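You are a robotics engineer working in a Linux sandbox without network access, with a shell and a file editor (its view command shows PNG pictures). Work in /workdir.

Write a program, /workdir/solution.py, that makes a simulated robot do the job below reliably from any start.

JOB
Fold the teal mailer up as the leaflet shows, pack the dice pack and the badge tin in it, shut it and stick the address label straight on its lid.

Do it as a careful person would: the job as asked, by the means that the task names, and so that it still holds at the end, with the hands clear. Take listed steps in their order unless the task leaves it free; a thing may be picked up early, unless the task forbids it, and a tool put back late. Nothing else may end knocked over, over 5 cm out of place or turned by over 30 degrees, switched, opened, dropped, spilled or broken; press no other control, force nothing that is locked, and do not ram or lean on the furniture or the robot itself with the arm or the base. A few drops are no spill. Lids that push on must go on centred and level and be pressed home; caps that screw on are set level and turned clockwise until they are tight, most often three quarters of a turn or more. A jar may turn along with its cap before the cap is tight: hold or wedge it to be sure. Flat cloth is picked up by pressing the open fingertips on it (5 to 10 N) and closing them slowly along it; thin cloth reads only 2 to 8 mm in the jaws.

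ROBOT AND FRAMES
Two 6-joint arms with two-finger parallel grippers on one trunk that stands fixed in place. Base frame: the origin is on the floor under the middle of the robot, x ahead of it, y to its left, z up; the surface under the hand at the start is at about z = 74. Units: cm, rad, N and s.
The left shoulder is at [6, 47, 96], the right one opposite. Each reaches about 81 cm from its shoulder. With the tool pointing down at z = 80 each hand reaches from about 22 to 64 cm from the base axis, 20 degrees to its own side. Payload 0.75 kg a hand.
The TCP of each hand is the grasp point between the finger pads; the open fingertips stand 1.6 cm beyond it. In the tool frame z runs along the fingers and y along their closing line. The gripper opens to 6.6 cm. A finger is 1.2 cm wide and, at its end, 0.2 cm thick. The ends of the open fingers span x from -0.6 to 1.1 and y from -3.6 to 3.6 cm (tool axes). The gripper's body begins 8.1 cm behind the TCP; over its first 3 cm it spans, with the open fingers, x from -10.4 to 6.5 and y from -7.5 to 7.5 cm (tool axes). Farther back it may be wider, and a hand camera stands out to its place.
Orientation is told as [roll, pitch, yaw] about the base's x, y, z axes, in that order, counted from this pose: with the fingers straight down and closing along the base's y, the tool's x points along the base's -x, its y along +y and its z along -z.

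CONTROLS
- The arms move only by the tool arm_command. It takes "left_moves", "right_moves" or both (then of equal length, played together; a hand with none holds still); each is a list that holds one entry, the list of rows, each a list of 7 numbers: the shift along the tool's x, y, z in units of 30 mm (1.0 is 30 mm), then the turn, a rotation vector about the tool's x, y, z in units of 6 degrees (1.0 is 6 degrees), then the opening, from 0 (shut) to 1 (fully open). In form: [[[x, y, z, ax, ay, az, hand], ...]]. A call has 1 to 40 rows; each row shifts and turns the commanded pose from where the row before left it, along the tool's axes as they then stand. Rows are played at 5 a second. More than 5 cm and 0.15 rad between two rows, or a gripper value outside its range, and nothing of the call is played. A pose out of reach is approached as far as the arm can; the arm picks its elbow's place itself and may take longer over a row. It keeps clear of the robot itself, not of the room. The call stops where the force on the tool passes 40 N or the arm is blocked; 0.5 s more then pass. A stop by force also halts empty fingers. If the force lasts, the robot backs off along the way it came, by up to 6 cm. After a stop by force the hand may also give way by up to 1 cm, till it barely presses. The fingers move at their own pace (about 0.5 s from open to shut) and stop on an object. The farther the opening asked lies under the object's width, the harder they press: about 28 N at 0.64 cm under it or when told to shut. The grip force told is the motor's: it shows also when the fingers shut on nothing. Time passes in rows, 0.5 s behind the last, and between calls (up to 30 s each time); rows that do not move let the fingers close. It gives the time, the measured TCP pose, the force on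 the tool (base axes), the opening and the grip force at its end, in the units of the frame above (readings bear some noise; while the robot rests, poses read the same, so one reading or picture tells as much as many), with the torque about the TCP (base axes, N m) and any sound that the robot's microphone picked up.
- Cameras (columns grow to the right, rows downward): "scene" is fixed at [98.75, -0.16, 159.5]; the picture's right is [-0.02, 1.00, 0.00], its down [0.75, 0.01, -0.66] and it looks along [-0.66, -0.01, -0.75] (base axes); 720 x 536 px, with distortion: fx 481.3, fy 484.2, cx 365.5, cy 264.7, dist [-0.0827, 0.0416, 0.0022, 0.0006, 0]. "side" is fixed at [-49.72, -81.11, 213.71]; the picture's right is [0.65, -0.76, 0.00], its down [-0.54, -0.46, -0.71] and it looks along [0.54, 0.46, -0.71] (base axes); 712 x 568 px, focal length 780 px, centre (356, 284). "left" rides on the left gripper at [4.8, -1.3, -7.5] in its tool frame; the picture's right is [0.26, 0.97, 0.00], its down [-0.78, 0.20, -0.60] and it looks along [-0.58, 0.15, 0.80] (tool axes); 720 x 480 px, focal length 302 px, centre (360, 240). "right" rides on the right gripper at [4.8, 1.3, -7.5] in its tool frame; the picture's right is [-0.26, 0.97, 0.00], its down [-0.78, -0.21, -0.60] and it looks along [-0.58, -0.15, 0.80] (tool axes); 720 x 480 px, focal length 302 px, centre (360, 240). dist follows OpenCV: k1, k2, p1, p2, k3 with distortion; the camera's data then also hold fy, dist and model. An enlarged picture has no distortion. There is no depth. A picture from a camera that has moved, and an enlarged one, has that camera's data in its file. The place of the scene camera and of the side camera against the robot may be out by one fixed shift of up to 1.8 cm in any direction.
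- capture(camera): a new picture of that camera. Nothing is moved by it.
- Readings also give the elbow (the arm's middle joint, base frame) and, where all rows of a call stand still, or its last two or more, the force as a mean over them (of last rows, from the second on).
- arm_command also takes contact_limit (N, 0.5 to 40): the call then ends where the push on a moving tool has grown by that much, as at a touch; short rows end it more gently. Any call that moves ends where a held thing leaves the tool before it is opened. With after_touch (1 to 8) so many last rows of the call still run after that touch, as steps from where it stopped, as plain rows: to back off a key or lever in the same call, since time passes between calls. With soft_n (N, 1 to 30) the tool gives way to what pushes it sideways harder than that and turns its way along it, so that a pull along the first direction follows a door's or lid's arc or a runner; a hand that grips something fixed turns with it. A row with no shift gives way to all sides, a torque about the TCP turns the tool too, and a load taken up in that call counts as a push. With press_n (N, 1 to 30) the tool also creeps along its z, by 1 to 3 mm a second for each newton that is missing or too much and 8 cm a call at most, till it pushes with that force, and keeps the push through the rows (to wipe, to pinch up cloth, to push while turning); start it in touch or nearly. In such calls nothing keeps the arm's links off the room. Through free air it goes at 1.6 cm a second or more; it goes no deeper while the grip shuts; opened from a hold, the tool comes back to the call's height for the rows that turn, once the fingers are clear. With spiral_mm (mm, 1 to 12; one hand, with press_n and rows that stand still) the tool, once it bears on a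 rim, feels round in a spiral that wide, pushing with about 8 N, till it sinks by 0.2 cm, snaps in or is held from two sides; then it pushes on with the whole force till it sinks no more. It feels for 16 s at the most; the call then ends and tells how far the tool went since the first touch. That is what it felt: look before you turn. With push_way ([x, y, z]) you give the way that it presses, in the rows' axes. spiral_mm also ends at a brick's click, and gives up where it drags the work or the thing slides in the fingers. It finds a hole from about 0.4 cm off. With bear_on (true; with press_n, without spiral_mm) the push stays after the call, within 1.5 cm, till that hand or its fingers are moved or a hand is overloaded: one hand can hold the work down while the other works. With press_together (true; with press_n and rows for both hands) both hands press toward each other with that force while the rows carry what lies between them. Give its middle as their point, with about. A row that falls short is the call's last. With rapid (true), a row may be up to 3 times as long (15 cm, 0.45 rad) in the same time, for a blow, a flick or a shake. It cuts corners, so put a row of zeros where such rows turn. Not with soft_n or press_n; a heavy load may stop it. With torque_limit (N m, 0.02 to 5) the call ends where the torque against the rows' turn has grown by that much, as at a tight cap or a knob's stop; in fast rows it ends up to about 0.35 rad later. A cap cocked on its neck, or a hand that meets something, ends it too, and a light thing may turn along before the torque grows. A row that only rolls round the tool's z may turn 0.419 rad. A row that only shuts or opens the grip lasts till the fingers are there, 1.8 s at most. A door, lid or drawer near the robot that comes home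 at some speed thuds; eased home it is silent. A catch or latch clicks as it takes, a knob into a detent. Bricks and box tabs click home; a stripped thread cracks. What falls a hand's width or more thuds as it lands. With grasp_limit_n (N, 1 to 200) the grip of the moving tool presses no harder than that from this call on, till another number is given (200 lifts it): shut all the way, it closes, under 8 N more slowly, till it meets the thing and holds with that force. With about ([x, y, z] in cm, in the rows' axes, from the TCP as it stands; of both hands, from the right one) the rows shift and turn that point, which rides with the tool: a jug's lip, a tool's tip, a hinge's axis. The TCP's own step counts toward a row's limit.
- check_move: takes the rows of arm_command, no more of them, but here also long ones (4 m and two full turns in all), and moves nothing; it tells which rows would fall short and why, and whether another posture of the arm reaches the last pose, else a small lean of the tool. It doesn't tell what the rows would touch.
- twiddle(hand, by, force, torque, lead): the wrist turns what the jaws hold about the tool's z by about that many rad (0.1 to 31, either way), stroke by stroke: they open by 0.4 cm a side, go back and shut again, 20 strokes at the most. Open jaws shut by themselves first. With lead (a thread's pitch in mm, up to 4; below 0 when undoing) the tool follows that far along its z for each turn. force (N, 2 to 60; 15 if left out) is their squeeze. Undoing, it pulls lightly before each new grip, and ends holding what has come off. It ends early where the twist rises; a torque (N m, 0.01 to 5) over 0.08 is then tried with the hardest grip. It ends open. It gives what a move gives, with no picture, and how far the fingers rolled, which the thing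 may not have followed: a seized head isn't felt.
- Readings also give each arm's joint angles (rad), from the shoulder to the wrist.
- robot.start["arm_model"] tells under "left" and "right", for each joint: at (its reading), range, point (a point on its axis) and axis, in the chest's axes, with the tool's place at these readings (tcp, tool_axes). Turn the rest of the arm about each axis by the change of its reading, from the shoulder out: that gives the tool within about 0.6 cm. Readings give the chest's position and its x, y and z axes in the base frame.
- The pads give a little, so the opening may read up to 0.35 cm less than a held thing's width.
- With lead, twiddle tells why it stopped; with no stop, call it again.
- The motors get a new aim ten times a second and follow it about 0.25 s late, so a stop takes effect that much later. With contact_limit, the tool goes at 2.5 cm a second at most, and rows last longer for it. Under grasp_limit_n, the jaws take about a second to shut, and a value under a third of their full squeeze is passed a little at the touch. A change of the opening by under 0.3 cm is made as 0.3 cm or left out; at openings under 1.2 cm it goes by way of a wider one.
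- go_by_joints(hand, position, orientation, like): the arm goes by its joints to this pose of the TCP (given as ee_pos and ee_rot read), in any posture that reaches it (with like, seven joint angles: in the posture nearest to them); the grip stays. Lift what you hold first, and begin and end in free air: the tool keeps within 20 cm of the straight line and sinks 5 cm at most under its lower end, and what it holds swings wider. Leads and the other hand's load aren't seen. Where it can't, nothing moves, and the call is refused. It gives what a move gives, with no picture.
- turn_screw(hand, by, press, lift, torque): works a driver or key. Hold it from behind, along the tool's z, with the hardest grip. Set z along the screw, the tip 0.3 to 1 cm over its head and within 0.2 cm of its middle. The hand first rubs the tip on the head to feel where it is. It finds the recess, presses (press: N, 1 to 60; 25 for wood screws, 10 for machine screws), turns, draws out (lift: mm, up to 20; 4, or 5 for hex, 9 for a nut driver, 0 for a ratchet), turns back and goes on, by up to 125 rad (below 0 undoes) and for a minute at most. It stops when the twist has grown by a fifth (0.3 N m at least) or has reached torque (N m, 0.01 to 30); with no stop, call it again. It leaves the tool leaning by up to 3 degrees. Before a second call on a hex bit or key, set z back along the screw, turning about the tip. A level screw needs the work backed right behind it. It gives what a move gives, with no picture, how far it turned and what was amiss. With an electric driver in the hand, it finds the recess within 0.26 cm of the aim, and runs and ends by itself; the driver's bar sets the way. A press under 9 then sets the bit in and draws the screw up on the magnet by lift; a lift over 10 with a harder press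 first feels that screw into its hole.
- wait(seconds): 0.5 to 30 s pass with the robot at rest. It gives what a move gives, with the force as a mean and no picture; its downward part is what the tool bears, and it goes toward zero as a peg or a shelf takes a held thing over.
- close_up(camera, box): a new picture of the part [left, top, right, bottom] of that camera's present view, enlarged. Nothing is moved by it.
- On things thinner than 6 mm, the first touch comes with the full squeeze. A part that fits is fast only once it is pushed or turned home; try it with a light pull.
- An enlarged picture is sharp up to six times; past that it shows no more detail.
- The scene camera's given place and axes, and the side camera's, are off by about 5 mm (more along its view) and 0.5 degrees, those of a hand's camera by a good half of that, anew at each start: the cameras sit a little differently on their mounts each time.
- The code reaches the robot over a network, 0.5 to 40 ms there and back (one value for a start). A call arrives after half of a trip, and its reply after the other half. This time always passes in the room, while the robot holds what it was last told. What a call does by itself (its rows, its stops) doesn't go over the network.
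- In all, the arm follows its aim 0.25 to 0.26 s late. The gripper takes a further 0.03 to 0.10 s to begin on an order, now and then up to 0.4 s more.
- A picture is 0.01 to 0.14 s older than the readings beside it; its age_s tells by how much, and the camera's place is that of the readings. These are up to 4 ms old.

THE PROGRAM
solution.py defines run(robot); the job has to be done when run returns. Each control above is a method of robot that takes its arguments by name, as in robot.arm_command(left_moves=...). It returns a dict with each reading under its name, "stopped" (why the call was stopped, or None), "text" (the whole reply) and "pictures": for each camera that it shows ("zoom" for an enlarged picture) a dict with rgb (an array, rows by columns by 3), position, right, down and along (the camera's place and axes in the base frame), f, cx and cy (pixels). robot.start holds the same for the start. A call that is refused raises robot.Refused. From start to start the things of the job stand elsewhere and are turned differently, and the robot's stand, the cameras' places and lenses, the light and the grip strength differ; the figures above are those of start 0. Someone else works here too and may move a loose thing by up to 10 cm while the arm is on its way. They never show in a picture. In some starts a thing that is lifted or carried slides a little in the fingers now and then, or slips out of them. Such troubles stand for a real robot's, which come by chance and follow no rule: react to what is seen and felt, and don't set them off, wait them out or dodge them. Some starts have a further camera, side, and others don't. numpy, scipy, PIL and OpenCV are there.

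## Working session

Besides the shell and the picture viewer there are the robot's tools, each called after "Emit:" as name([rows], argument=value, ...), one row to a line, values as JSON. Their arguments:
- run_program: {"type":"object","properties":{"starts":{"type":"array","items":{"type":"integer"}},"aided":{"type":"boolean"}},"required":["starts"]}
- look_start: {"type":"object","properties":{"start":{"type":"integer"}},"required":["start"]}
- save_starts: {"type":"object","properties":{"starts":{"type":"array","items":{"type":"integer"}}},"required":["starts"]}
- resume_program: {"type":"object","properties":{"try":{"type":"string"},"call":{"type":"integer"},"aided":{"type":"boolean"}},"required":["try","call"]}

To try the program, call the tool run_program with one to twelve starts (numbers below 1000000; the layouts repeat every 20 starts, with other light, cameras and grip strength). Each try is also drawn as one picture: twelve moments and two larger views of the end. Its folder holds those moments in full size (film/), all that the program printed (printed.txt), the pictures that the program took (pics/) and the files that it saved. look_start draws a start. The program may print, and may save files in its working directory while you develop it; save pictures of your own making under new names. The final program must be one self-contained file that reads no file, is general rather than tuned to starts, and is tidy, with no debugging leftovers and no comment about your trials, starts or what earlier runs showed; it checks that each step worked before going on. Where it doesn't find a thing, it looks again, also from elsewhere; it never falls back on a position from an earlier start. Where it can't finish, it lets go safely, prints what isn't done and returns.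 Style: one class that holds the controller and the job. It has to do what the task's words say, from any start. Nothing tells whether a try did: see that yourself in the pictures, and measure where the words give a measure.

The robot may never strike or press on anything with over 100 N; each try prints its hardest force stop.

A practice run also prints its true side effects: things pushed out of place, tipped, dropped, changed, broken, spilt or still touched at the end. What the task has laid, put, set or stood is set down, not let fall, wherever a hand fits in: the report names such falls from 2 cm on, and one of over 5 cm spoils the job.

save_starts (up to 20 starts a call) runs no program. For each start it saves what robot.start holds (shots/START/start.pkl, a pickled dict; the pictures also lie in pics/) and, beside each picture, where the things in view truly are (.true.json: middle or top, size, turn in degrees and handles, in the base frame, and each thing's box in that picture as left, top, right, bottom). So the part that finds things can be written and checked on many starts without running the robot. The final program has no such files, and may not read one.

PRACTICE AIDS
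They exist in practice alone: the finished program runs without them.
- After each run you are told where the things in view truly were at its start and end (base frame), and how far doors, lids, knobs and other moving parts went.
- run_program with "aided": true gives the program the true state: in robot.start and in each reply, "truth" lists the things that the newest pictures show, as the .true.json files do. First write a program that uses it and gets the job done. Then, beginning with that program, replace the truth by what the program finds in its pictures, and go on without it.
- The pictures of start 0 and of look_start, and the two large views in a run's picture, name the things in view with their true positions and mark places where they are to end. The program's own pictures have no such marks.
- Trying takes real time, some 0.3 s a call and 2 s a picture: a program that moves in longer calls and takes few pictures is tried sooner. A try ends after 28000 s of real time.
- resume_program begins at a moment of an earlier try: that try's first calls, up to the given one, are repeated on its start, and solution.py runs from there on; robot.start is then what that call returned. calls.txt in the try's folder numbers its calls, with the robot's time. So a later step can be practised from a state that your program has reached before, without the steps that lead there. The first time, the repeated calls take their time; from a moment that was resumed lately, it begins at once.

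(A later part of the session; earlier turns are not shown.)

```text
truly, at the end (base frame, cm): teal mailer middle [36.8, 3.1, 74.1], turned -90.0 degrees; dice pack middle [36.6, 6.5, 75.2], turned 0.0 degrees; teal mailer inside top [37.2, 3.1, 74.3], turned -90.0 degrees; badge tin middle [36.8, -0.2, 75.1], turned -155.0 degrees; address label middle [37.2, 1.3, 80.0], turned -91.0 degrees; teal mailer left wall top middle [36.8, 12.1, 80.0], turned to 92.7 degrees (shut 90.0, open 0.0); teal mailer left front ear middle [33.8, 12.1, 77.0], turned to 89.5 degrees (shut 90.0, open 0.0); teal mailer left outer wall middle [36.8, 12.5, 77.1], turned to 89.5 degrees (shut 90.0, open 0.0); teal mailer left lid wing middle [36.9, 10.9, 77.7], turned to 100.0 degrees (shut 90.0, open 0.0); teal mailer left inner wall middle [36.8, 11.7, 77.1], turned to 86.6 degrees (shut 90.0, open 0.0); teal mailer left back ear middle [39.8, 12.1, 76.9], turned to 89.5 degrees (shut 90.0, open 0.0); teal mailer right wall top middle [36.8, -5.9, 80.0], turned to 93.4 degrees (shut 90.0, open 0.0); teal mailer lid middle [36.9, 3.1, 79.8], turned to 91.5 degrees (shut 90.0, open 0.0); teal mailer right front ear middle [33.8, -5.9, 77.0], turned to 89.5 degrees (shut 90.0, open 0.0); teal mailer right outer wall middle [36.8, -6.3, 77.1], turned to 89.5 degrees (shut 90.0, open 0.0); teal mailer right inner wall middle [36.8, -5.5, 77.1], turned to 85.9 degrees (shut 90.0, open 0.0)
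truly, parts that move: teal mailer left inner wall turns from 90 (shut) to 0 (open) degrees: 0 at the start, -0.1 to 110.5 on the way, 86.6 at the end; teal mailer left wall top turns from 90 (shut) to 0 (open) degrees: 0 at the start, -0.5 to 96.9 on the way, 92.7 at the end; teal mailer right wall top turns from 90 (shut) to 0 (open) degrees: 0 at the start, -0.7 to 99 on the way, 93.4 at the end; teal mailer right outer wall turns from 90 (shut) to 0 (open) degrees: -0 at the start, -3.5 to 90.6 on the way, 89.5 at the end; teal mailer right inner wall turns from 90 (shut) to 0 (open) degrees: 0 at the start, 0 to 110.2 on the way, 85.9 at the end; teal mailer left outer wall turns from 90 (shut) to 0 (open) degrees: -0 at the start, -0.4 to 90.5 on the way, 89.5 at the end; teal mailer right back ear turns from 90 (shut) to 0 (open) degrees: 0 at the start, -75.7 to 155.7 on the way, 89.5 at the end; teal mailer right front ear turns from 90 (shut) to 0 (open) degrees: -0 at the start, -68.5 to 167 on the way, 89.5 at the end

start 108: the program ran to its end; ended at 1117 s after 396 calls; force stops 0; side effects: none; picture: runs/125_start108/film.png
truly, at the start (base frame, cm): teal mailer middle [32.4, -6.8, 74.1], turned -72.0 degrees; dice pack middle [41.3, 38.0, 74.9], turned 121.0 degrees; teal mailer inside top [32.8, -6.7, 74.3], turned -72.0 degrees; badge tin middle [61.4, 34.7, 74.8], turned 97.0 degrees; address label middle [53.5, -45.6, 81.5], turned -117.0 degrees; teal mailer left back ear middle [36.7, 6.6, 74.1], turned to 0.0 degrees (shut 90.0, open 0.0); teal mailer left lid wing middle [45.0, 8.2, 74.1], turned to 0.0 degrees (shut 90.0, open 0.0); teal mailer left inner wall middle [26.6, 11.1, 74.1], turned to 0.0 degrees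 (shut 90.0, open 0.0); teal mailer left wall top middle [27.6, 8.1, 74.1], turned to 0.0 degrees (shut 90.0, open 0.0); teal mailer left outer wall middle [28.6, 4.9, 74.1], turned to -0.0 degrees (shut 90.0, open 0.0); teal mailer right outer wall middle [36.2, -18.5, 74.1], turned to -0.0 degrees (shut 90.0, open 0.0); teal mailer lid middle [48.2, -1.7, 74.1], turned to -0.0 degrees (shut 90.0, open 0.0); teal mailer back wall middle [40.4, -4.2, 74.1], turned to -0.0 degrees (shut 90.0, open 0.0); teal mailer front wall middle [24.5, -9.3, 74.1], turned to 0.0 degrees (shut 90.0, open 0.0); teal mailer right front ear middle [28.1, -20.1, 74.1], turned to -0.0 degrees (shut 90.0, open 0.0); teal mailer right wall top middle [37.2, -21.6, 74.1], turned to 0.0 degrees (shut 90.0, open 0.0)
truly, at the end (base frame, cm): teal mailer middle [38.5, 2.2, 74.1], turned -91.0 degrees; dice pack middle [37.8, 5.8, 75.2], turned -1.0 degrees; teal mailer inside top [38.9, 2.2, 74.3], turned -91.0 degrees; badge tin middle [38.5, -0.6, 75.1], turned 136.0 degrees; address label middle [38.3, 0.5, 80.0], turned -91.0 degrees; teal mailer left wall top middle [38.7, 11.2, 80.0], turned to 92.9 degrees (shut 90.0, open 0.0); teal mailer left front ear middle [35.6, 11.3, 77.0], turned to 89.5 degrees (shut 90.0, open 0.0); teal mailer left outer wall middle [38.7, 11.5, 77.1], turned to 89.5 degrees (shut 90.0, open 0.0); teal mailer left lid wing middle [38.8, 10.1, 77.7], turned to 96.5 degrees (shut 90.0, open 0.0); teal mailer left inner wall middle [38.7, 10.8, 77.1], turned to 86.4 degrees (shut 90.0, open 0.0); teal mailer right wall top middle [38.3, -6.8, 80.0], turned to 93.4 degrees (shut 90.0, open 0.0); teal mailer left back ear middle [41.7, 11.1, 76.9], turned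 to 89.5 degrees (shut 90.0, open 0.0); teal mailer right outer wall middle [38.3, -7.2, 77.1], turned to 89.5 degrees (shut 90.0, open 0.0); teal mailer right inner wall middle [38.3, -6.4, 77.1], turned to 85.9 degrees (shut 90.0, open 0.0); teal mailer right lid wing middle [38.4, -5.7, 77.7], turned to 99.6 degrees (shut 90.0, open 0.0); teal mailer right back ear middle [41.3, -6.9, 76.9], turned to 89.5 degrees (shut 90.0, open 0.0)
truly, parts that move: teal mailer left back ear turns from 90 (shut) to 0 (open) degrees: 0 at the start, -76.7 to 141.7 on the way, 89.5 at the end; teal mailer left lid wing turns from 90 (shut) to 0 (open) degrees: 0 at the start, -4.9 to 166.6 on the way, 96.5 at the end; teal mailer left inner wall turns from 90 (shut) to 0 (open) degrees: 0 at the start, -0.2 to 110.3 on the way, 86.4 at the end; teal mailer left wall top turns from 90 (shut) to 0 (open) degrees: 0 at the start, -0.6 to 94.6 on the way, 92.9 at the end; teal mailer left outer wall turns from 90 (shut) to 0 (open) degrees: -0 at the start, -0 to 90.4 on the way, 89.5 at the end; teal mailer right outer wall turns from 90 (shut) to 0 (open) degrees: -0 at the start, -3.4 to 90.4 on the way, 89.5 at the end; teal mailer lid turns from 90 (shut) to 0 (open) degrees: -0 at the start, -4.9 to 91.5 on the way, 91.5 at the end; teal mailer back wall turns from 90 (shut) to 0 (open) degrees: -0 at the start, -0.1 to 162.1 on the way, 91 at the end

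start 109: the program ran to its end; ended at 696 s after 240 calls; force stops 0; side effects: none; picture: runs/125_start109/film.png
truly, at the start (base frame, cm): teal mailer middle [26.7, 5.5, 74.1], turned -69.0 degrees; dice pack middle [59.0, 33.5, 74.9], turned 150.0 degrees; teal mailer inside top [27.1, 5.6, 74.3], turned -69.0 degrees; badge tin middle [47.9, 32.9, 74.8], turned -176.0 degrees; address label middle [58.4, -42.9, 81.5], turned -69.0 degrees; teal mailer right inner wall middle [33.5, -12.1, 74.1], turned to 0.0 degrees (shut 90.0, open 0.0); teal mailer right wall top middle [32.3, -9.1, 74.1], turned to 0.0 degrees (shut 90.0, open 0.0); teal mailer right outer wall middle [31.2, -6.0, 74.1], turned to -0.0 degrees (shut 90.0, open 0.0); teal mailer right back ear middle [38.5, -2.2, 74.1], turned to 0.0 degrees (shut 90.0, open 0.0); teal mailer right front ear middle [23.2, -8.1, 74.1], turned to -0.0 degrees (shut 90.0, open 0.0); teal mailer left lid wing middle [38.4, 21.1, 74.1], turned to 0.0 degrees (shut 90.0, open 0.0); teal mailer left back ear middle [30.2, 19.0, 74.1], turned to 0.0 degrees (shut 90.0, open 0.0); teal mailer right lid wing middle [45.9, 1.8, 74.1], turned to 0.0 degrees (shut 90.0, open 0.0); teal mailer lid middle [42.1, 11.5, 74.1], turned to -0.0 degrees (shut 90.0, open 0.0); teal mailer left outer wall middle [22.2, 16.9, 74.1], turned to -0.0 degrees (shut 90.0, open 0.0); teal mailer left wall top middle [21.0, 20.0, 74.1], turned to 0.0 degrees (shut 90.0, open 0.0)
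truly, at the end (base frame, cm): teal mailer middle [42.7, 2.1, 74.1], turned -90.0 degrees; dice pack middle [59.0, 33.5, 74.9], turned 150.0 degrees; teal mailer inside top [43.1, 2.1, 74.3], turned -90.0 degrees; badge tin middle [47.9, 32.9, 74.8], turned -176.0 degrees; address label middle [58.4, -42.9, 81.5], turned -69.0 degrees; teal mailer left lid wing middle [48.6, 12.4, 85.3], turned to 3.4 degrees (shut 90.0, open 0.0); teal mailer left front ear middle [35.5, 13.0, 76.7], turned to -35.3 degrees (shut 90.0, open 0.0); teal mailer right lid wing middle [48.7, -8.3, 85.3], turned to 0.4 degrees (shut 90.0, open 0.0); teal mailer left inner wall middle [42.8, 20.9, 74.3], turned to 1.1 degrees (shut 90.0, open 0.0); teal mailer right front ear middle [35.5, -8.8, 76.7], turned to -35.3 degrees (shut 90.0, open 0.0); teal mailer right inner wall middle [42.6, -16.7, 74.2], turned to 0.2 degrees (shut 90.0, open 0.0); teal mailer left wall top middle [42.8, 17.7, 74.2], turned to 1.1 degrees (shut 90.0, open 0.0); teal mailer right wall top middle [42.6, -13.5, 74.2], turned to 1.2 degrees (shut 90.0, open 0.0); teal mailer tuck flap middle [49.2, 2.1, 93.1], turned to 0.1 degrees (shut 90.0, open 0.0); teal mailer left outer wall middle [42.7, 14.4, 74.2], turned to 0.0 degrees (shut 90.0, open 0.0); teal mailer right outer wall middle [42.7, -10.2, 74.2], turned to 0.0 degrees (shut 90.0, open 0.0)
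truly, parts that move: teal mailer right inner wall turns from 90 (shut) to 0 (open) degrees: 0 at the start, 0 to 2.7 on the way, 0.2 at the end; teal mailer right wall top turns from 90 (shut) to 0 (open) degrees: 0 at the start, -0.7 to 1.8 on the way, 1.2 at the end; teal mailer right outer wall turns from 90 (shut) to 0 (open) degrees: -0 at the start, -3.7 to 0.3 on the way, 0 at the end; teal mailer right back ear turns from 90 (shut) to 0 (open) degrees: 0 at the start, -73.9 to 0.2 on the way, -35.7 at the end; teal mailer right front ear turns from 90 (shut) to 0 (open) degrees: -0 at the start, -66.7 to 0.3 on the way, -35.3 at the end; teal mailer left lid wing turns from 90 (shut) to 0 (open) degrees: 0 at the start, -3.9 to 41.2 on the way, 3.4 at the end; teal mailer left back ear turns from 90 (shut) to 0 (open) degrees: 0 at the start, -73.9 to 0.1 on the way, -35.7 at the end; teal mailer right lid wing turns from 90 (shut) to 0 (open) degrees: 0 at the start, 0 to 0.4 on the way, 0.4 at the end

start 110: the program ran to its end; ended at 1163 s after 412 calls; force stops 0; side effects: none; picture: runs/125_start110/film.png
truly, at the start (base frame, cm): teal mailer middle [29.0, -1.2, 74.1], turned -55.0 degrees; dice pack middle [65.1, 36.8, 74.9], turned -30.0 degrees; teal mailer inside top [29.4, -1.0, 74.3], turned -55.0 degrees; badge tin middle [55.4, 40.8, 74.8], turned 92.0 degrees; address label middle [34.9, -33.3, 81.5], turned -106.0 degrees; teal mailer front wall middle [22.2, -5.9, 74.1], turned to 0.0 degrees (shut 90.0, open 0.0); teal mailer left lid wing middle [36.7, 16.8, 74.1], turned to 0.0 degrees (shut 90.0, open 0.0); teal mailer right outer wall middle [36.1, -11.3, 74.1], turned to -0.0 degrees (shut 90.0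, open 0.0); teal mailer back wall middle [35.9, 3.6, 74.1], turned to -0.0 degrees (shut 90.0, open 0.0); teal mailer right front ear middle [28.8, -15.2, 74.1], turned to -0.0 degrees (shut 90.0, open 0.0); teal mailer left back ear middle [29.3, 12.8, 74.1], turned to 0.0 degrees (shut 90.0, open 0.0); teal mailer right wall top middle [38.0, -14.0, 74.1], turned to 0.0 degrees (shut 90.0, open 0.0); teal mailer right back ear middle [42.3, -5.8, 74.1], turned to 0.0 degrees (shut 90.0, open 0.0); teal mailer left outer wall middle [22.0, 8.9, 74.1], turned to -0.0 degrees (shut 90.0, open 0.0); teal mailer left front ear middle [15.8, 3.4, 74.1], turned to -0.0 degrees (shut 90.0, open 0.0); teal mailer lid middle [42.6, 8.3, 74.1], turned to -0.0 degrees (shut 90.0, open 0.0)
truly, at the end (base frame, cm): teal mailer middle [37.7, 2.5, 74.1], turned -91.0 degrees; dice pack middle [37.2, 6.0, 75.2], turned -1.0 degrees; teal mailer inside top [38.1, 2.5, 74.3], turned -91.0 degrees; badge tin middle [37.6, -0.3, 75.1], turned 131.0 degrees; address label middle [37.4, 0.7, 80.0], turned -92.0 degrees; label feeder middle [39.5, -34.6, 77.7], turned -105.0 degrees; teal mailer left wall top middle [37.9, 11.6, 80.0], turned to 92.8 degrees (shut 90.0, open 0.0); teal mailer left front ear middle [34.9, 11.6, 77.0], turned to 89.5 degrees (shut 90.0, open 0.0); teal mailer left outer wall middle [37.9, 11.9, 77.1], turned to 89.5 degrees (shut 90.0, open 0.0); teal mailer left lid wing middle [38.0, 10.4, 77.7], turned to 100.0 degrees (shut 90.0, open 0.0); teal mailer left inner wall middle [37.9, 11.2, 77.1], turned to 86.5 degrees (shut 90.0, open 0.0); teal mailer left back ear middle [40.9, 11.5, 76.9], turned to 89.5 degrees (shut 90.0, open 0.0); teal mailer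 right wall top middle [37.5, -6.5, 80.0], turned to 93.2 degrees (shut 90.0, open 0.0); teal mailer right front ear middle [34.4, -6.4, 77.0], turned to 89.5 degrees (shut 90.0, open 0.0); teal mailer right outer wall middle [37.5, -6.8, 77.1], turned to 89.5 degrees (shut 90.0, open 0.0); teal mailer right inner wall middle [37.5, -6.1, 77.1], turned to 86.1 degrees (shut 90.0, open 0.0)
truly, parts that move: teal mailer front wall turns from 90 (shut) to 0 (open) degrees: 0 at the start, 0 to 157.5 on the way, 89.4 at the end; teal mailer left lid wing turns from 90 (shut) to 0 (open) degrees: 0 at the start, -4.6 to 172 on the way, 100 at the end; teal mailer right outer wall turns from 90 (shut) to 0 (open) degrees: -0 at the start, -4.1 to 90.4 on the way, 89.5 at the end; teal mailer back wall turns from 90 (shut) to 0 (open) degrees: -0 at the start, -0.1 to 162.2 on the way, 91.1 at the end; teal mailer right front ear turns from 90 (shut) to 0 (open) degrees: -0 at the start, -60.3 to 165.8 on the way, 89.5 at the end; teal mailer left back ear turns from 90 (shut) to 0 (open) degrees: 0 at the start, -76.8 to 136.6 on the way, 89.5 at the end; teal mailer right wall top turns from 90 (shut) to 0 (open) degrees: 0 at the start, -0.7 to 98.3 on the way, 93.2 at the end; teal mailer right back ear turns from 90 (shut) to 0 (open) degrees: 0 at the start, -76.8 to 149.2 on the way, 89.5 at the end

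start 111: the program ran to its end; ended at 1203 s after 439 calls; force stops 0; side effects: none; picture: runs/125_start111/film.png
truly, at the start (base frame, cm): teal mailer middle [33.8, -10.4, 74.1], turned -67.0 degrees; dice pack middle [42.5, 27.6, 74.9], turned -16.0 degrees; teal mailer inside top [34.1, -10.3, 74.3], turned -67.0 degrees; badge tin middle [57.0, 22.4, 74.8], turned 125.0 degrees; address label middle [33.0, -58.3, 81.5], turned -80.0 degrees; teal mailer right outer wall middle [38.6, -21.7, 74.1], turned to -0.0 degrees (shut 90.0, open 0.0); teal mailer right wall top middle [39.9, -24.7, 74.1], turned to 0.0 degrees (shut 90.0, open 0.0); teal mailer right front ear middle [30.7, -24.1, 74.1], turned to -0.0 degrees (shut 90.0, open 0.0); teal mailer right back ear middle [45.8, -17.6, 74.1], turned to 0.0 degrees (shut 90.0, open 0.0); teal mailer right inner wall middle [41.2, -27.7, 74.1], turned to 0.0 degrees (shut 90.0, open 0.0); teal mailer front wall middle [26.1, -13.7, 74.1], turned to 0.0 degrees (shut 90.0, open 0.0); teal mailer back wall middle [41.5, -7.1, 74.1], turned to -0.0 degrees (shut 90.0, open 0.0); teal mailer right lid wing middle [53.1, -13.4, 74.1], turned to 0.0 degrees (shut 90.0, open 0.0); teal mailer lid middle [49.0, -3.9, 74.1], turned to -0.0 degrees (shut 90.0, open 0.0); teal mailer left outer wall middle [28.9, 0.9, 74.1], turned to -0.0 degrees (shut 90.0, open 0.0); teal mailer left front ear middle [21.7, -3.2, 74.1], turned to -0.0 degrees (shut 90.0, open 0.0)
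truly, at the end (base frame, cm): teal mailer middle [38.0, 1.9, 74.1], turned -92.0 degrees; dice pack middle [37.6, 5.6, 75.2], turned 178.0 degrees; teal mailer inside top [38.4, 1.9, 74.3], turned -92.0 degrees; badge tin middle [37.5, -0.7, 75.1], turned 102.0 degrees; address label middle [38.1, 0.3, 80.0], turned -93.0 degrees; teal mailer left wall top middle [38.4, 10.9, 80.0], turned to 92.4 degrees (shut 90.0, open 0.0); teal mailer left front ear middle [35.3, 11.1, 77.0], turned to 89.5 degrees (shut 90.0, open 0.0); teal mailer left outer wall middle [38.4, 11.3, 77.1], turned to 89.5 degrees (shut 90.0, open 0.0); teal mailer right wall top middle [37.6, -7.1, 80.0], turned to 93.2 degrees (shut 90.0, open 0.0); teal mailer left inner wall middle [38.4, 10.6, 77.1], turned to 86.9 degrees (shut 90.0, open 0.0); teal mailer left lid wing middle [38.4, 9.7, 77.7], turned to 99.8 degrees (shut 90.0, open 0.0); teal mailer left back ear middle [41.4, 10.8, 76.9], turned to 89.5 degrees (shut 90.0, open 0.0); lead plug middle [41.4, 38.6, 74.7], turned -90.0 degrees; teal mailer right front ear middle [34.5, -6.9, 77.0], turned to 89.5 degrees (shut 90.0, open 0.0); teal mailer right outer wall middle [37.6, -7.4, 77.1], turned to 89.5 degrees (shut 90.0, open 0.0); motor lead middle [29.1, 42.2, 74.3]
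truly, parts that move: teal mailer right outer wall turns from 90 (shut) to 0 (open) degrees: -0 at the start, -3.8 to 90.5 on the way, 89.5 at the end; teal mailer right wall top turns from 90 (shut) to 0 (open) degrees: 0 at the start, -0.8 to 99 on the way, 93.2 at the end; teal mailer right front ear turns from 90 (shut) to 0 (open) degrees: -0 at the start, -62.1 to 165.6 on the way, 89.5 at the end; teal mailer right back ear turns from 90 (shut) to 0 (open) degrees: 0 at the start, -76.8 to 148 on the way, 89.5 at the end; teal mailer right inner wall turns from 90 (shut) to 0 (open) degrees: 0 at the start, 0 to 109.7 on the way, 86.1 at the end; teal mailer front wall turns from 90 (shut) to 0 (open) degrees: 0 at the start, 0 to 157.9 on the way, 89.4 at the end; teal mailer back wall turns from 90 (shut) to 0 (open) degrees: -0 at the start, -0.1 to 162.2 on the way, 91 at the end; teal mailer right lid wing turns from 90 (shut) to 0 (open) degrees: 0 at the start, 0 to 172 on the way, 100.1 at the end

start 114: the program ran to its end; ended at 1093 s after 391 calls; force stops 0; side effects: none; picture: runs/125_start114/film.png
truly, at the start (base frame, cm): teal mailer middle [32.6, 1.7, 74.1], turned -103.0 degrees; dice pack middle [39.8, 39.2, 74.9], turned -36.0 degrees; teal mailer inside top [33.0, 1.7, 74.3], turned -103.0 degrees; badge tin middle [49.3, 39.2, 74.8], turned -11.0 degrees; address label middle [34.6, -36.4, 81.5], turned -88.0 degrees; teal mailer right outer wall middle [29.9, -10.3, 74.1], turned to -0.0 degrees (shut 90.0, open 0.0); teal mailer left inner wall middle [36.6, 20.1, 74.1], turned to 0.0 degrees (shut 90.0, open 0.0); teal mailer right front ear middle [22.1, -7.6, 74.1], turned to -0.0 degrees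 (shut 90.0, open 0.0); teal mailer right wall top middle [29.2, -13.5, 74.1], turned to 0.0 degrees (shut 90.0, open 0.0); teal mailer left wall top middle [35.9, 17.0, 74.1], turned to 0.0 degrees (shut 90.0, open 0.0); teal mailer front wall middle [24.4, 3.5, 74.1], turned to 0.0 degrees (shut 90.0, open 0.0); teal mailer right back ear middle [38.1, -11.1, 74.1], turned to 0.0 degrees (shut 90.0, open 0.0); teal mailer right inner wall middle [28.5, -16.6, 74.1], turned to 0.0 degrees (shut 90.0, open 0.0); teal mailer left outer wall middle [35.2, 13.7, 74.1], turned to -0.0 degrees (shut 90.0, open 0.0); teal mailer back wall middle [40.7, -0.1, 74.1], turned to -0.0 degrees (shut 90.0, open 0.0); teal mailer left back ear middle [43.0, 11.1, 74.1], turned to 0.0 degrees (shut 90.0, open 0.0)
truly, at the end (base frame, cm): teal mailer middle [37.4, 2.5, 74.1], turned -90.0 degrees; dice pack middle [36.3, 5.9, 75.2], turned 180.0 degrees; teal mailer inside top [37.8, 2.5, 74.3], turned -90.0 degrees; badge tin middle [37.2, -0.5, 75.1], turned -69.0 degrees; address label middle [37.0, 0.6, 80.0], turned -90.0 degrees; teal mailer left wall top middle [37.4, 11.5, 80.0], turned to 92.4 degrees (shut 90.0, open 0.0); label feeder middle [39.4, -36.3, 77.7], turned -88.0 degrees; teal mailer left front ear middle [34.3, 11.5, 77.0], turned to 89.5 degrees (shut 90.0, open 0.0); teal mailer left outer wall middle [37.4, 11.8, 77.1], turned to 89.5 degrees (shut 90.0, open 0.0); teal mailer left inner wall middle [37.4, 11.1, 77.1], turned to 86.9 degrees (shut 90.0, open 0.0); teal mailer left lid wing middle [37.5, 10.3, 77.7], turned to 100.0 degrees (shut 90.0, open 0.0); teal mailer left back ear middle [40.3, 11.5, 76.9], turned to 89.5 degrees (shut 90.0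, open 0.0); teal mailer right wall top middle [37.4, -6.5, 80.0], turned to 93.2 degrees (shut 90.0, open 0.0); teal mailer right front ear middle [34.3, -6.5, 77.0], turned to 89.5 degrees (shut 90.0, open 0.0); teal mailer right outer wall middle [37.4, -6.9, 77.1], turned to 89.5 degrees (shut 90.0, open 0.0); teal mailer right inner wall middle [37.4, -6.2, 77.1], turned to 86.1 degrees (shut 90.0, open 0.0)
truly, parts that move: teal mailer right outer wall turns from 90 (shut) to 0 (open) degrees: -0 at the start, -3.1 to 90.5 on the way, 89.5 at the end; teal mailer left inner wall turns from 90 (shut) to 0 (open) degrees: 0 at the start, 0 to 110.2 on the way, 86.9 at the end; teal mailer right front ear turns from 90 (shut) to 0 (open) degrees: -0 at the start, -56.5 to 166.8 on the way, 89.5 at the end; teal mailer right wall top turns from 90 (shut) to 0 (open) degrees: 0 at the start, -0.9 to 98.8 on the way, 93.2 at the end; teal mailer left wall top turns from 90 (shut) to 0 (open) degrees: 0 at the start, -0.3 to 94.8 on the way, 92.4 at the end; teal mailer front wall turns from 90 (shut) to 0 (open) degrees: 0 at the start, 0 to 156.2 on the way, 89.4 at the end; teal mailer right back ear turns from 90 (shut) to 0 (open) degrees: 0 at the start, -77.5 to 146.5 on the way, 89.5 at the end; teal mailer right inner wall turns from 90 (shut) to 0 (open) degrees: 0 at the start, 0 to 109.9 on the way, 86.1 at the end

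start 149: the program ran to its end; ended at 1120 s after 386 calls; force stops 0; side effects: none; picture: runs/125_start149/film.png
truly, at the start (base frame, cm): teal mailer middle [26.7, 5.5, 74.1], turned -69.0 degrees; dice pack middle [59.0, 33.5, 74.9], turned 150.0 degrees; teal mailer inside top [27.1, 5.6, 74.3], turned -69.0 degrees; badge tin middle [47.9, 32.9, 74.8], turned -176.0 degrees; address label middle [58.4, -42.9, 81.5], turned -69.0 degrees; teal mailer right wall top middle [32.3, -9.1, 74.1], turned to 0.0 degrees (shut 90.0, open 0.0); teal mailer right outer wall middle [31.2, -6.0, 74.1], turned to -0.0 degrees (shut 90.0, open 0.0); teal mailer right inner wall middle [33.5, -12.1, 74.1], turned to 0.0 degrees (shut 90.0, open 0.0); teal mailer right back ear middle [38.5, -2.2, 74.1], turned to 0.0 degrees (shut 90.0, open 0.0); teal mailer right front ear middle [23.2, -8.1, 74.1], turned to -0.0 degrees (shut 90.0, open 0.0); teal mailer right lid wing middle [45.9, 1.8, 74.1], turned to 0.0 degrees (shut 90.0, open 0.0); teal mailer back wall middle [34.5, 8.5, 74.1], turned to -0.0 degrees (shut 90.0, open 0.0); teal mailer front wall middle [18.9, 2.4, 74.1], turned to 0.0 degrees (shut 90.0, open 0.0); teal mailer lid middle [42.1, 11.5, 74.1], turned to -0.0 degrees (shut 90.0, open 0.0); teal mailer left back ear middle [30.2, 19.0, 74.1], turned to 0.0 degrees (shut 90.0, open 0.0); teal mailer left lid wing middle [38.4, 21.1, 74.1], turned to 0.0 degrees (shut 90.0, open 0.0)
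truly, at the end (base frame, cm): teal mailer middle [37.8, 1.8, 74.1], turned -90.0 degrees; dice pack middle [37.2, 5.3, 75.2], turned -179.0 degrees; teal mailer inside top [38.2, 1.8, 74.3], turned -90.0 degrees; badge tin middle [37.4, -0.7, 75.1], turned 146.0 degrees; address label middle [37.9, 0.0, 80.0], turned -90.0 degrees; teal mailer left wall top middle [37.8, 10.8, 80.0], turned to 92.6 degrees (shut 90.0, open 0.0); teal mailer left front ear middle [34.7, 10.8, 77.0], turned to 89.5 degrees (shut 90.0, open 0.0); teal mailer left outer wall middle [37.8, 11.1, 77.1], turned to 89.5 degrees (shut 90.0, open 0.0); teal mailer right wall top middle [37.9, -7.3, 80.0], turned to 93.2 degrees (shut 90.0, open 0.0); teal mailer left inner wall middle [37.8, 10.4, 77.1], turned to 86.7 degrees (shut 90.0, open 0.0); teal mailer left lid wing middle [37.9, 9.6, 77.7], turned to 99.9 degrees (shut 90.0, open 0.0); teal mailer left back ear middle [40.8, 10.8, 76.9], turned to 89.5 degrees (shut 90.0, open 0.0); teal mailer right front ear middle [34.8, -7.3, 77.0], turned to 89.5 degrees (shut 90.0, open 0.0); teal mailer right outer wall middle [37.9, -7.6, 77.1], turned to 89.5 degrees (shut 90.0, open 0.0); teal mailer right inner wall middle [37.9, -6.9, 77.1], turned to 86.1 degrees (shut 90.0, open 0.0); teal mailer right lid wing middle [38.0, -6.1, 77.7], turned to 100.1 degrees (shut 90.0, open 0.0)
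truly, parts that move: teal mailer right wall top turns from 90 (shut) to 0 (open) degrees: 0 at the start, -0.8 to 99 on the way, 93.2 at the end; teal mailer right outer wall turns from 90 (shut) to 0 (open) degrees: -0 at the start, -3.4 to 90.5 on the way, 89.5 at the end; teal mailer right inner wall turns from 90 (shut) to 0 (open) degrees: 0 at the start, 0 to 110.2 on the way, 86.1 at the end; teal mailer right back ear turns from 90 (shut) to 0 (open) degrees: 0 at the start, -77.4 to 143.5 on the way, 89.5 at the end; teal mailer right front ear turns from 90 (shut) to 0 (open) degrees: -0 at the start, -68.5 to 166.2 on the way, 89.5 at the end; teal mailer right lid wing turns from 90 (shut) to 0 (open) degrees: 0 at the start, 0 to 172 on the way, 100.1 at the end; teal mailer back wall turns from 90 (shut) to 0 (open) degrees: -0 at the start, -0.1 to 162.3 on the way, 91 at the end; teal mailer front wall turns from 90 (shut) to 0 (open) degrees: 0 at the start, 0 to 159.8 on the way, 89.4 at the end
```

```bash
cd /workdir; dev/s 125 | cut -c1-220
```

```text
125_start100 OK 0:1 1:0 2:2 3:3 4:3 5:2 6:3 7:1 8:2 9:4 10:1 11:2 12:2 13:2 14:2 END 389 t 1090.6 ['383 label off [-0.1 0.2] -0.4 true [-0.2 0.2 -0.1 0.0]']
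125_start102 OK 0:1 1:0 2:2 3:3 4:3 5:2 6:3 7:1 8:2 9:4 10:1 11:2 12:2 13:2 14:2 END 376 t 1074.0 ['370 label off [0.1 0.1] -0.4 true [-0.1 0.2 -0.1 -1.0]']
125_start103 OK 0:1 1:0 2:2 3:3 4:3 5:2 6:3 7:1 8:2 9:4 10:1 11:2 12:2 13:2 14:2 END 389 t 1115.5 ['383 label off [0 0.2] -0.5 true [-0.2 0.2 -0.1 0.0]']
125_start104 FAIL 0:1 1:0 2:2 3:3 4:6 END 188 t 520.5 []
      [4] Not done: folding the front wall folding the left ears raising the left wall locking th
125_start105 OK 0:1 1:0 2:3 3:3 4:3 5:2 6:3 7:1 8:2 9:4 10:1 11:2 12:2 13:2 14:2 END 393 t 1124.5 ['387 label off [0.1 0.0] -0.2 true [-0.1 0.2 -0.1 0.0]']
125_start107 OK 0:1 1:0 2:3 3:3 4:3 5:2 6:3 7:1 8:2 9:4 10:1 11:2 12:2 13:2 14:2 END 395 t 1113.8 ['389 label off [0.0 0.6] -0.4 true [0.0 0.7 -0.1 -1.0]']
125_start108 OK 0:1 1:0 2:3 3:3 4:3 5:2 6:3 7:1 8:2 9:4 10:1 11:2 12:2 13:2 14:2 END 396 t 1117.1 ['390 label off [0 -0.1] -0.3 true [-0.1 0.1 -0.1 0.0]']
125_start109 FAIL 0:1 1:0 2:2 3:6 4:6 END 240 t 696.5 []
      [4] Not done: folding the front wall folding the left ears raising the left wall locking th
125_start110 OK 0:1 1:0 2:2 3:3 4:3 5:2 6:3 7:1 8:2 9:4 10:1 11:3 12:2 13:2 14:2 END 412 t 1163.4 ['406 label off [0.0 0.1] -0.6 true [0.0 0.0 -0.1 -1.0]']
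      [11] the dice pack was missed
125_start111 OK 0:1 1:2 2:3 3:3 4:3 5:2 6:3 7:1 8:2 9:4 10:1 11:2 12:2 13:2 14:2 END 439 t 1202.7 ['433 label off [-0.1 0.4] -0.4 true [-0.2 0.5 -0.1 -1.0]']
125_start114 OK 0:1 1:0 2:3 3:3 4:3 5:2 6:3 7:1 8:2 9:4 10:1 11:2 12:2 13:2 14:2 END 391 t 1092.9 ['385 label off [0.0 0] -0.7 true [0.1 -0.1 -0.1 0.0]']
125_start149 OK 0:1 1:0 2:2 3:3 4:3 5:2 6:3 7:1 8:2 9:4 10:1 11:2 12:2 13:2 14:2 END 386 t 1119.7 ['380 label off [0.1 0.4] -0.4 true [0.0 0.4 -0.1 0.0]']
```

```bash
cd /workdir && dev/l 125_start104 4 4 | cut -c1-260 | head -80; echo ------; dev/l 125_start109 3 4 | cut -c1-260 | head -120
```

```text
/workdir/runs/125_start104
== 4 folding the front wall @107 t=255 cpu=44
118 drag [0.0 -0.1 -0.1] 417 93 3 | bw 89/97
134 raise_front [0.1 -0.1 -0.1] 404 93 3 | fw 17/17 bw 85/88 lfe 24/22
148 set_front [0.0 -0.1 -0.5] 423 96 5 | fw 81/82 lfe -25/-32 rfe -27/-32
160 set_front [0 -0.1 -0.6] 412 96 5 | fw 84/83 lfe -29/-37 rfe -31/-37
171 set_front [0.0 -0.1 -0.5] 417 96 6 | fw 81/82 lfe -28/-37 rfe -30/-37
182 set_front [0 -0.1 -0.5] 414 97 7 | fw 81/82 lfe -30/-37 rfe -31/-37
PRINT Not done: folding the front wall folding the left ears raising the left wall locking th
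END 188 t 520.5
------
/workdir/runs/125_start109
== 3 folding the back wall @59 t=117 cpu=27
75 raise_back [0.1 0 -0.3] 484 95 4 | bw 1/-0 l -1/0 lbe 1/0 rbe -1/0
91 raise_back [0.1 0.0 -0.4] 486 95 4 | bw 1/-0 l -1/0 lbe 2/0 rbe 0/0
108 raise_back [0.1 0 -0.5] 494 96 2 | bw 1/-0 l -1/0 lbe 1/0 rbe -1/0
133 raise_back [0.1 -0.1 -0.2] 353 94 2 | bw 63/46 l -1/1 lbe -2/0 rbe -1/0
143 drag [0.2 -0.1 -0.2] 362 93 2 | bw 58/46 l -1/1 lbe -1/0 rbe 0/0
157 set_back [0.1 0 0.3] 433 95 4 | bw 93/95 l 3/1 lbe -40/-36 rbe -40/-36
== 4 folding the front wall @157 t=425 cpu=56
167 drag [0 -0.1 0.2] 408 97 3 | bw 86/95
183 raise_front [0 -0.1 0.3] 382 96 3 | fw 18/17 bw 86/87 lfe 22/21
198 set_front [0.0 -0.1 -0.4] 390 98 7 | fw 84/84 lfe -29/-30 rfe -26/-30
210 set_front [0.0 0 -0.1] 362 98 6 | fw 81/82 lfe -29/-33 rfe -29/-33
222 set_front [0.1 0 -0.2] 387 97 7 | fw 82/82 lfe -31/-35 rfe -30/-35
234 set_front [0.0 -0.1 -0.4] 386 98 5 | fw 80/81 lfe -32/-35 rfe -30/-35
PRINT Not done: folding the front wall folding the left ears raising the left wall locking th
END 240 t 696.5
```

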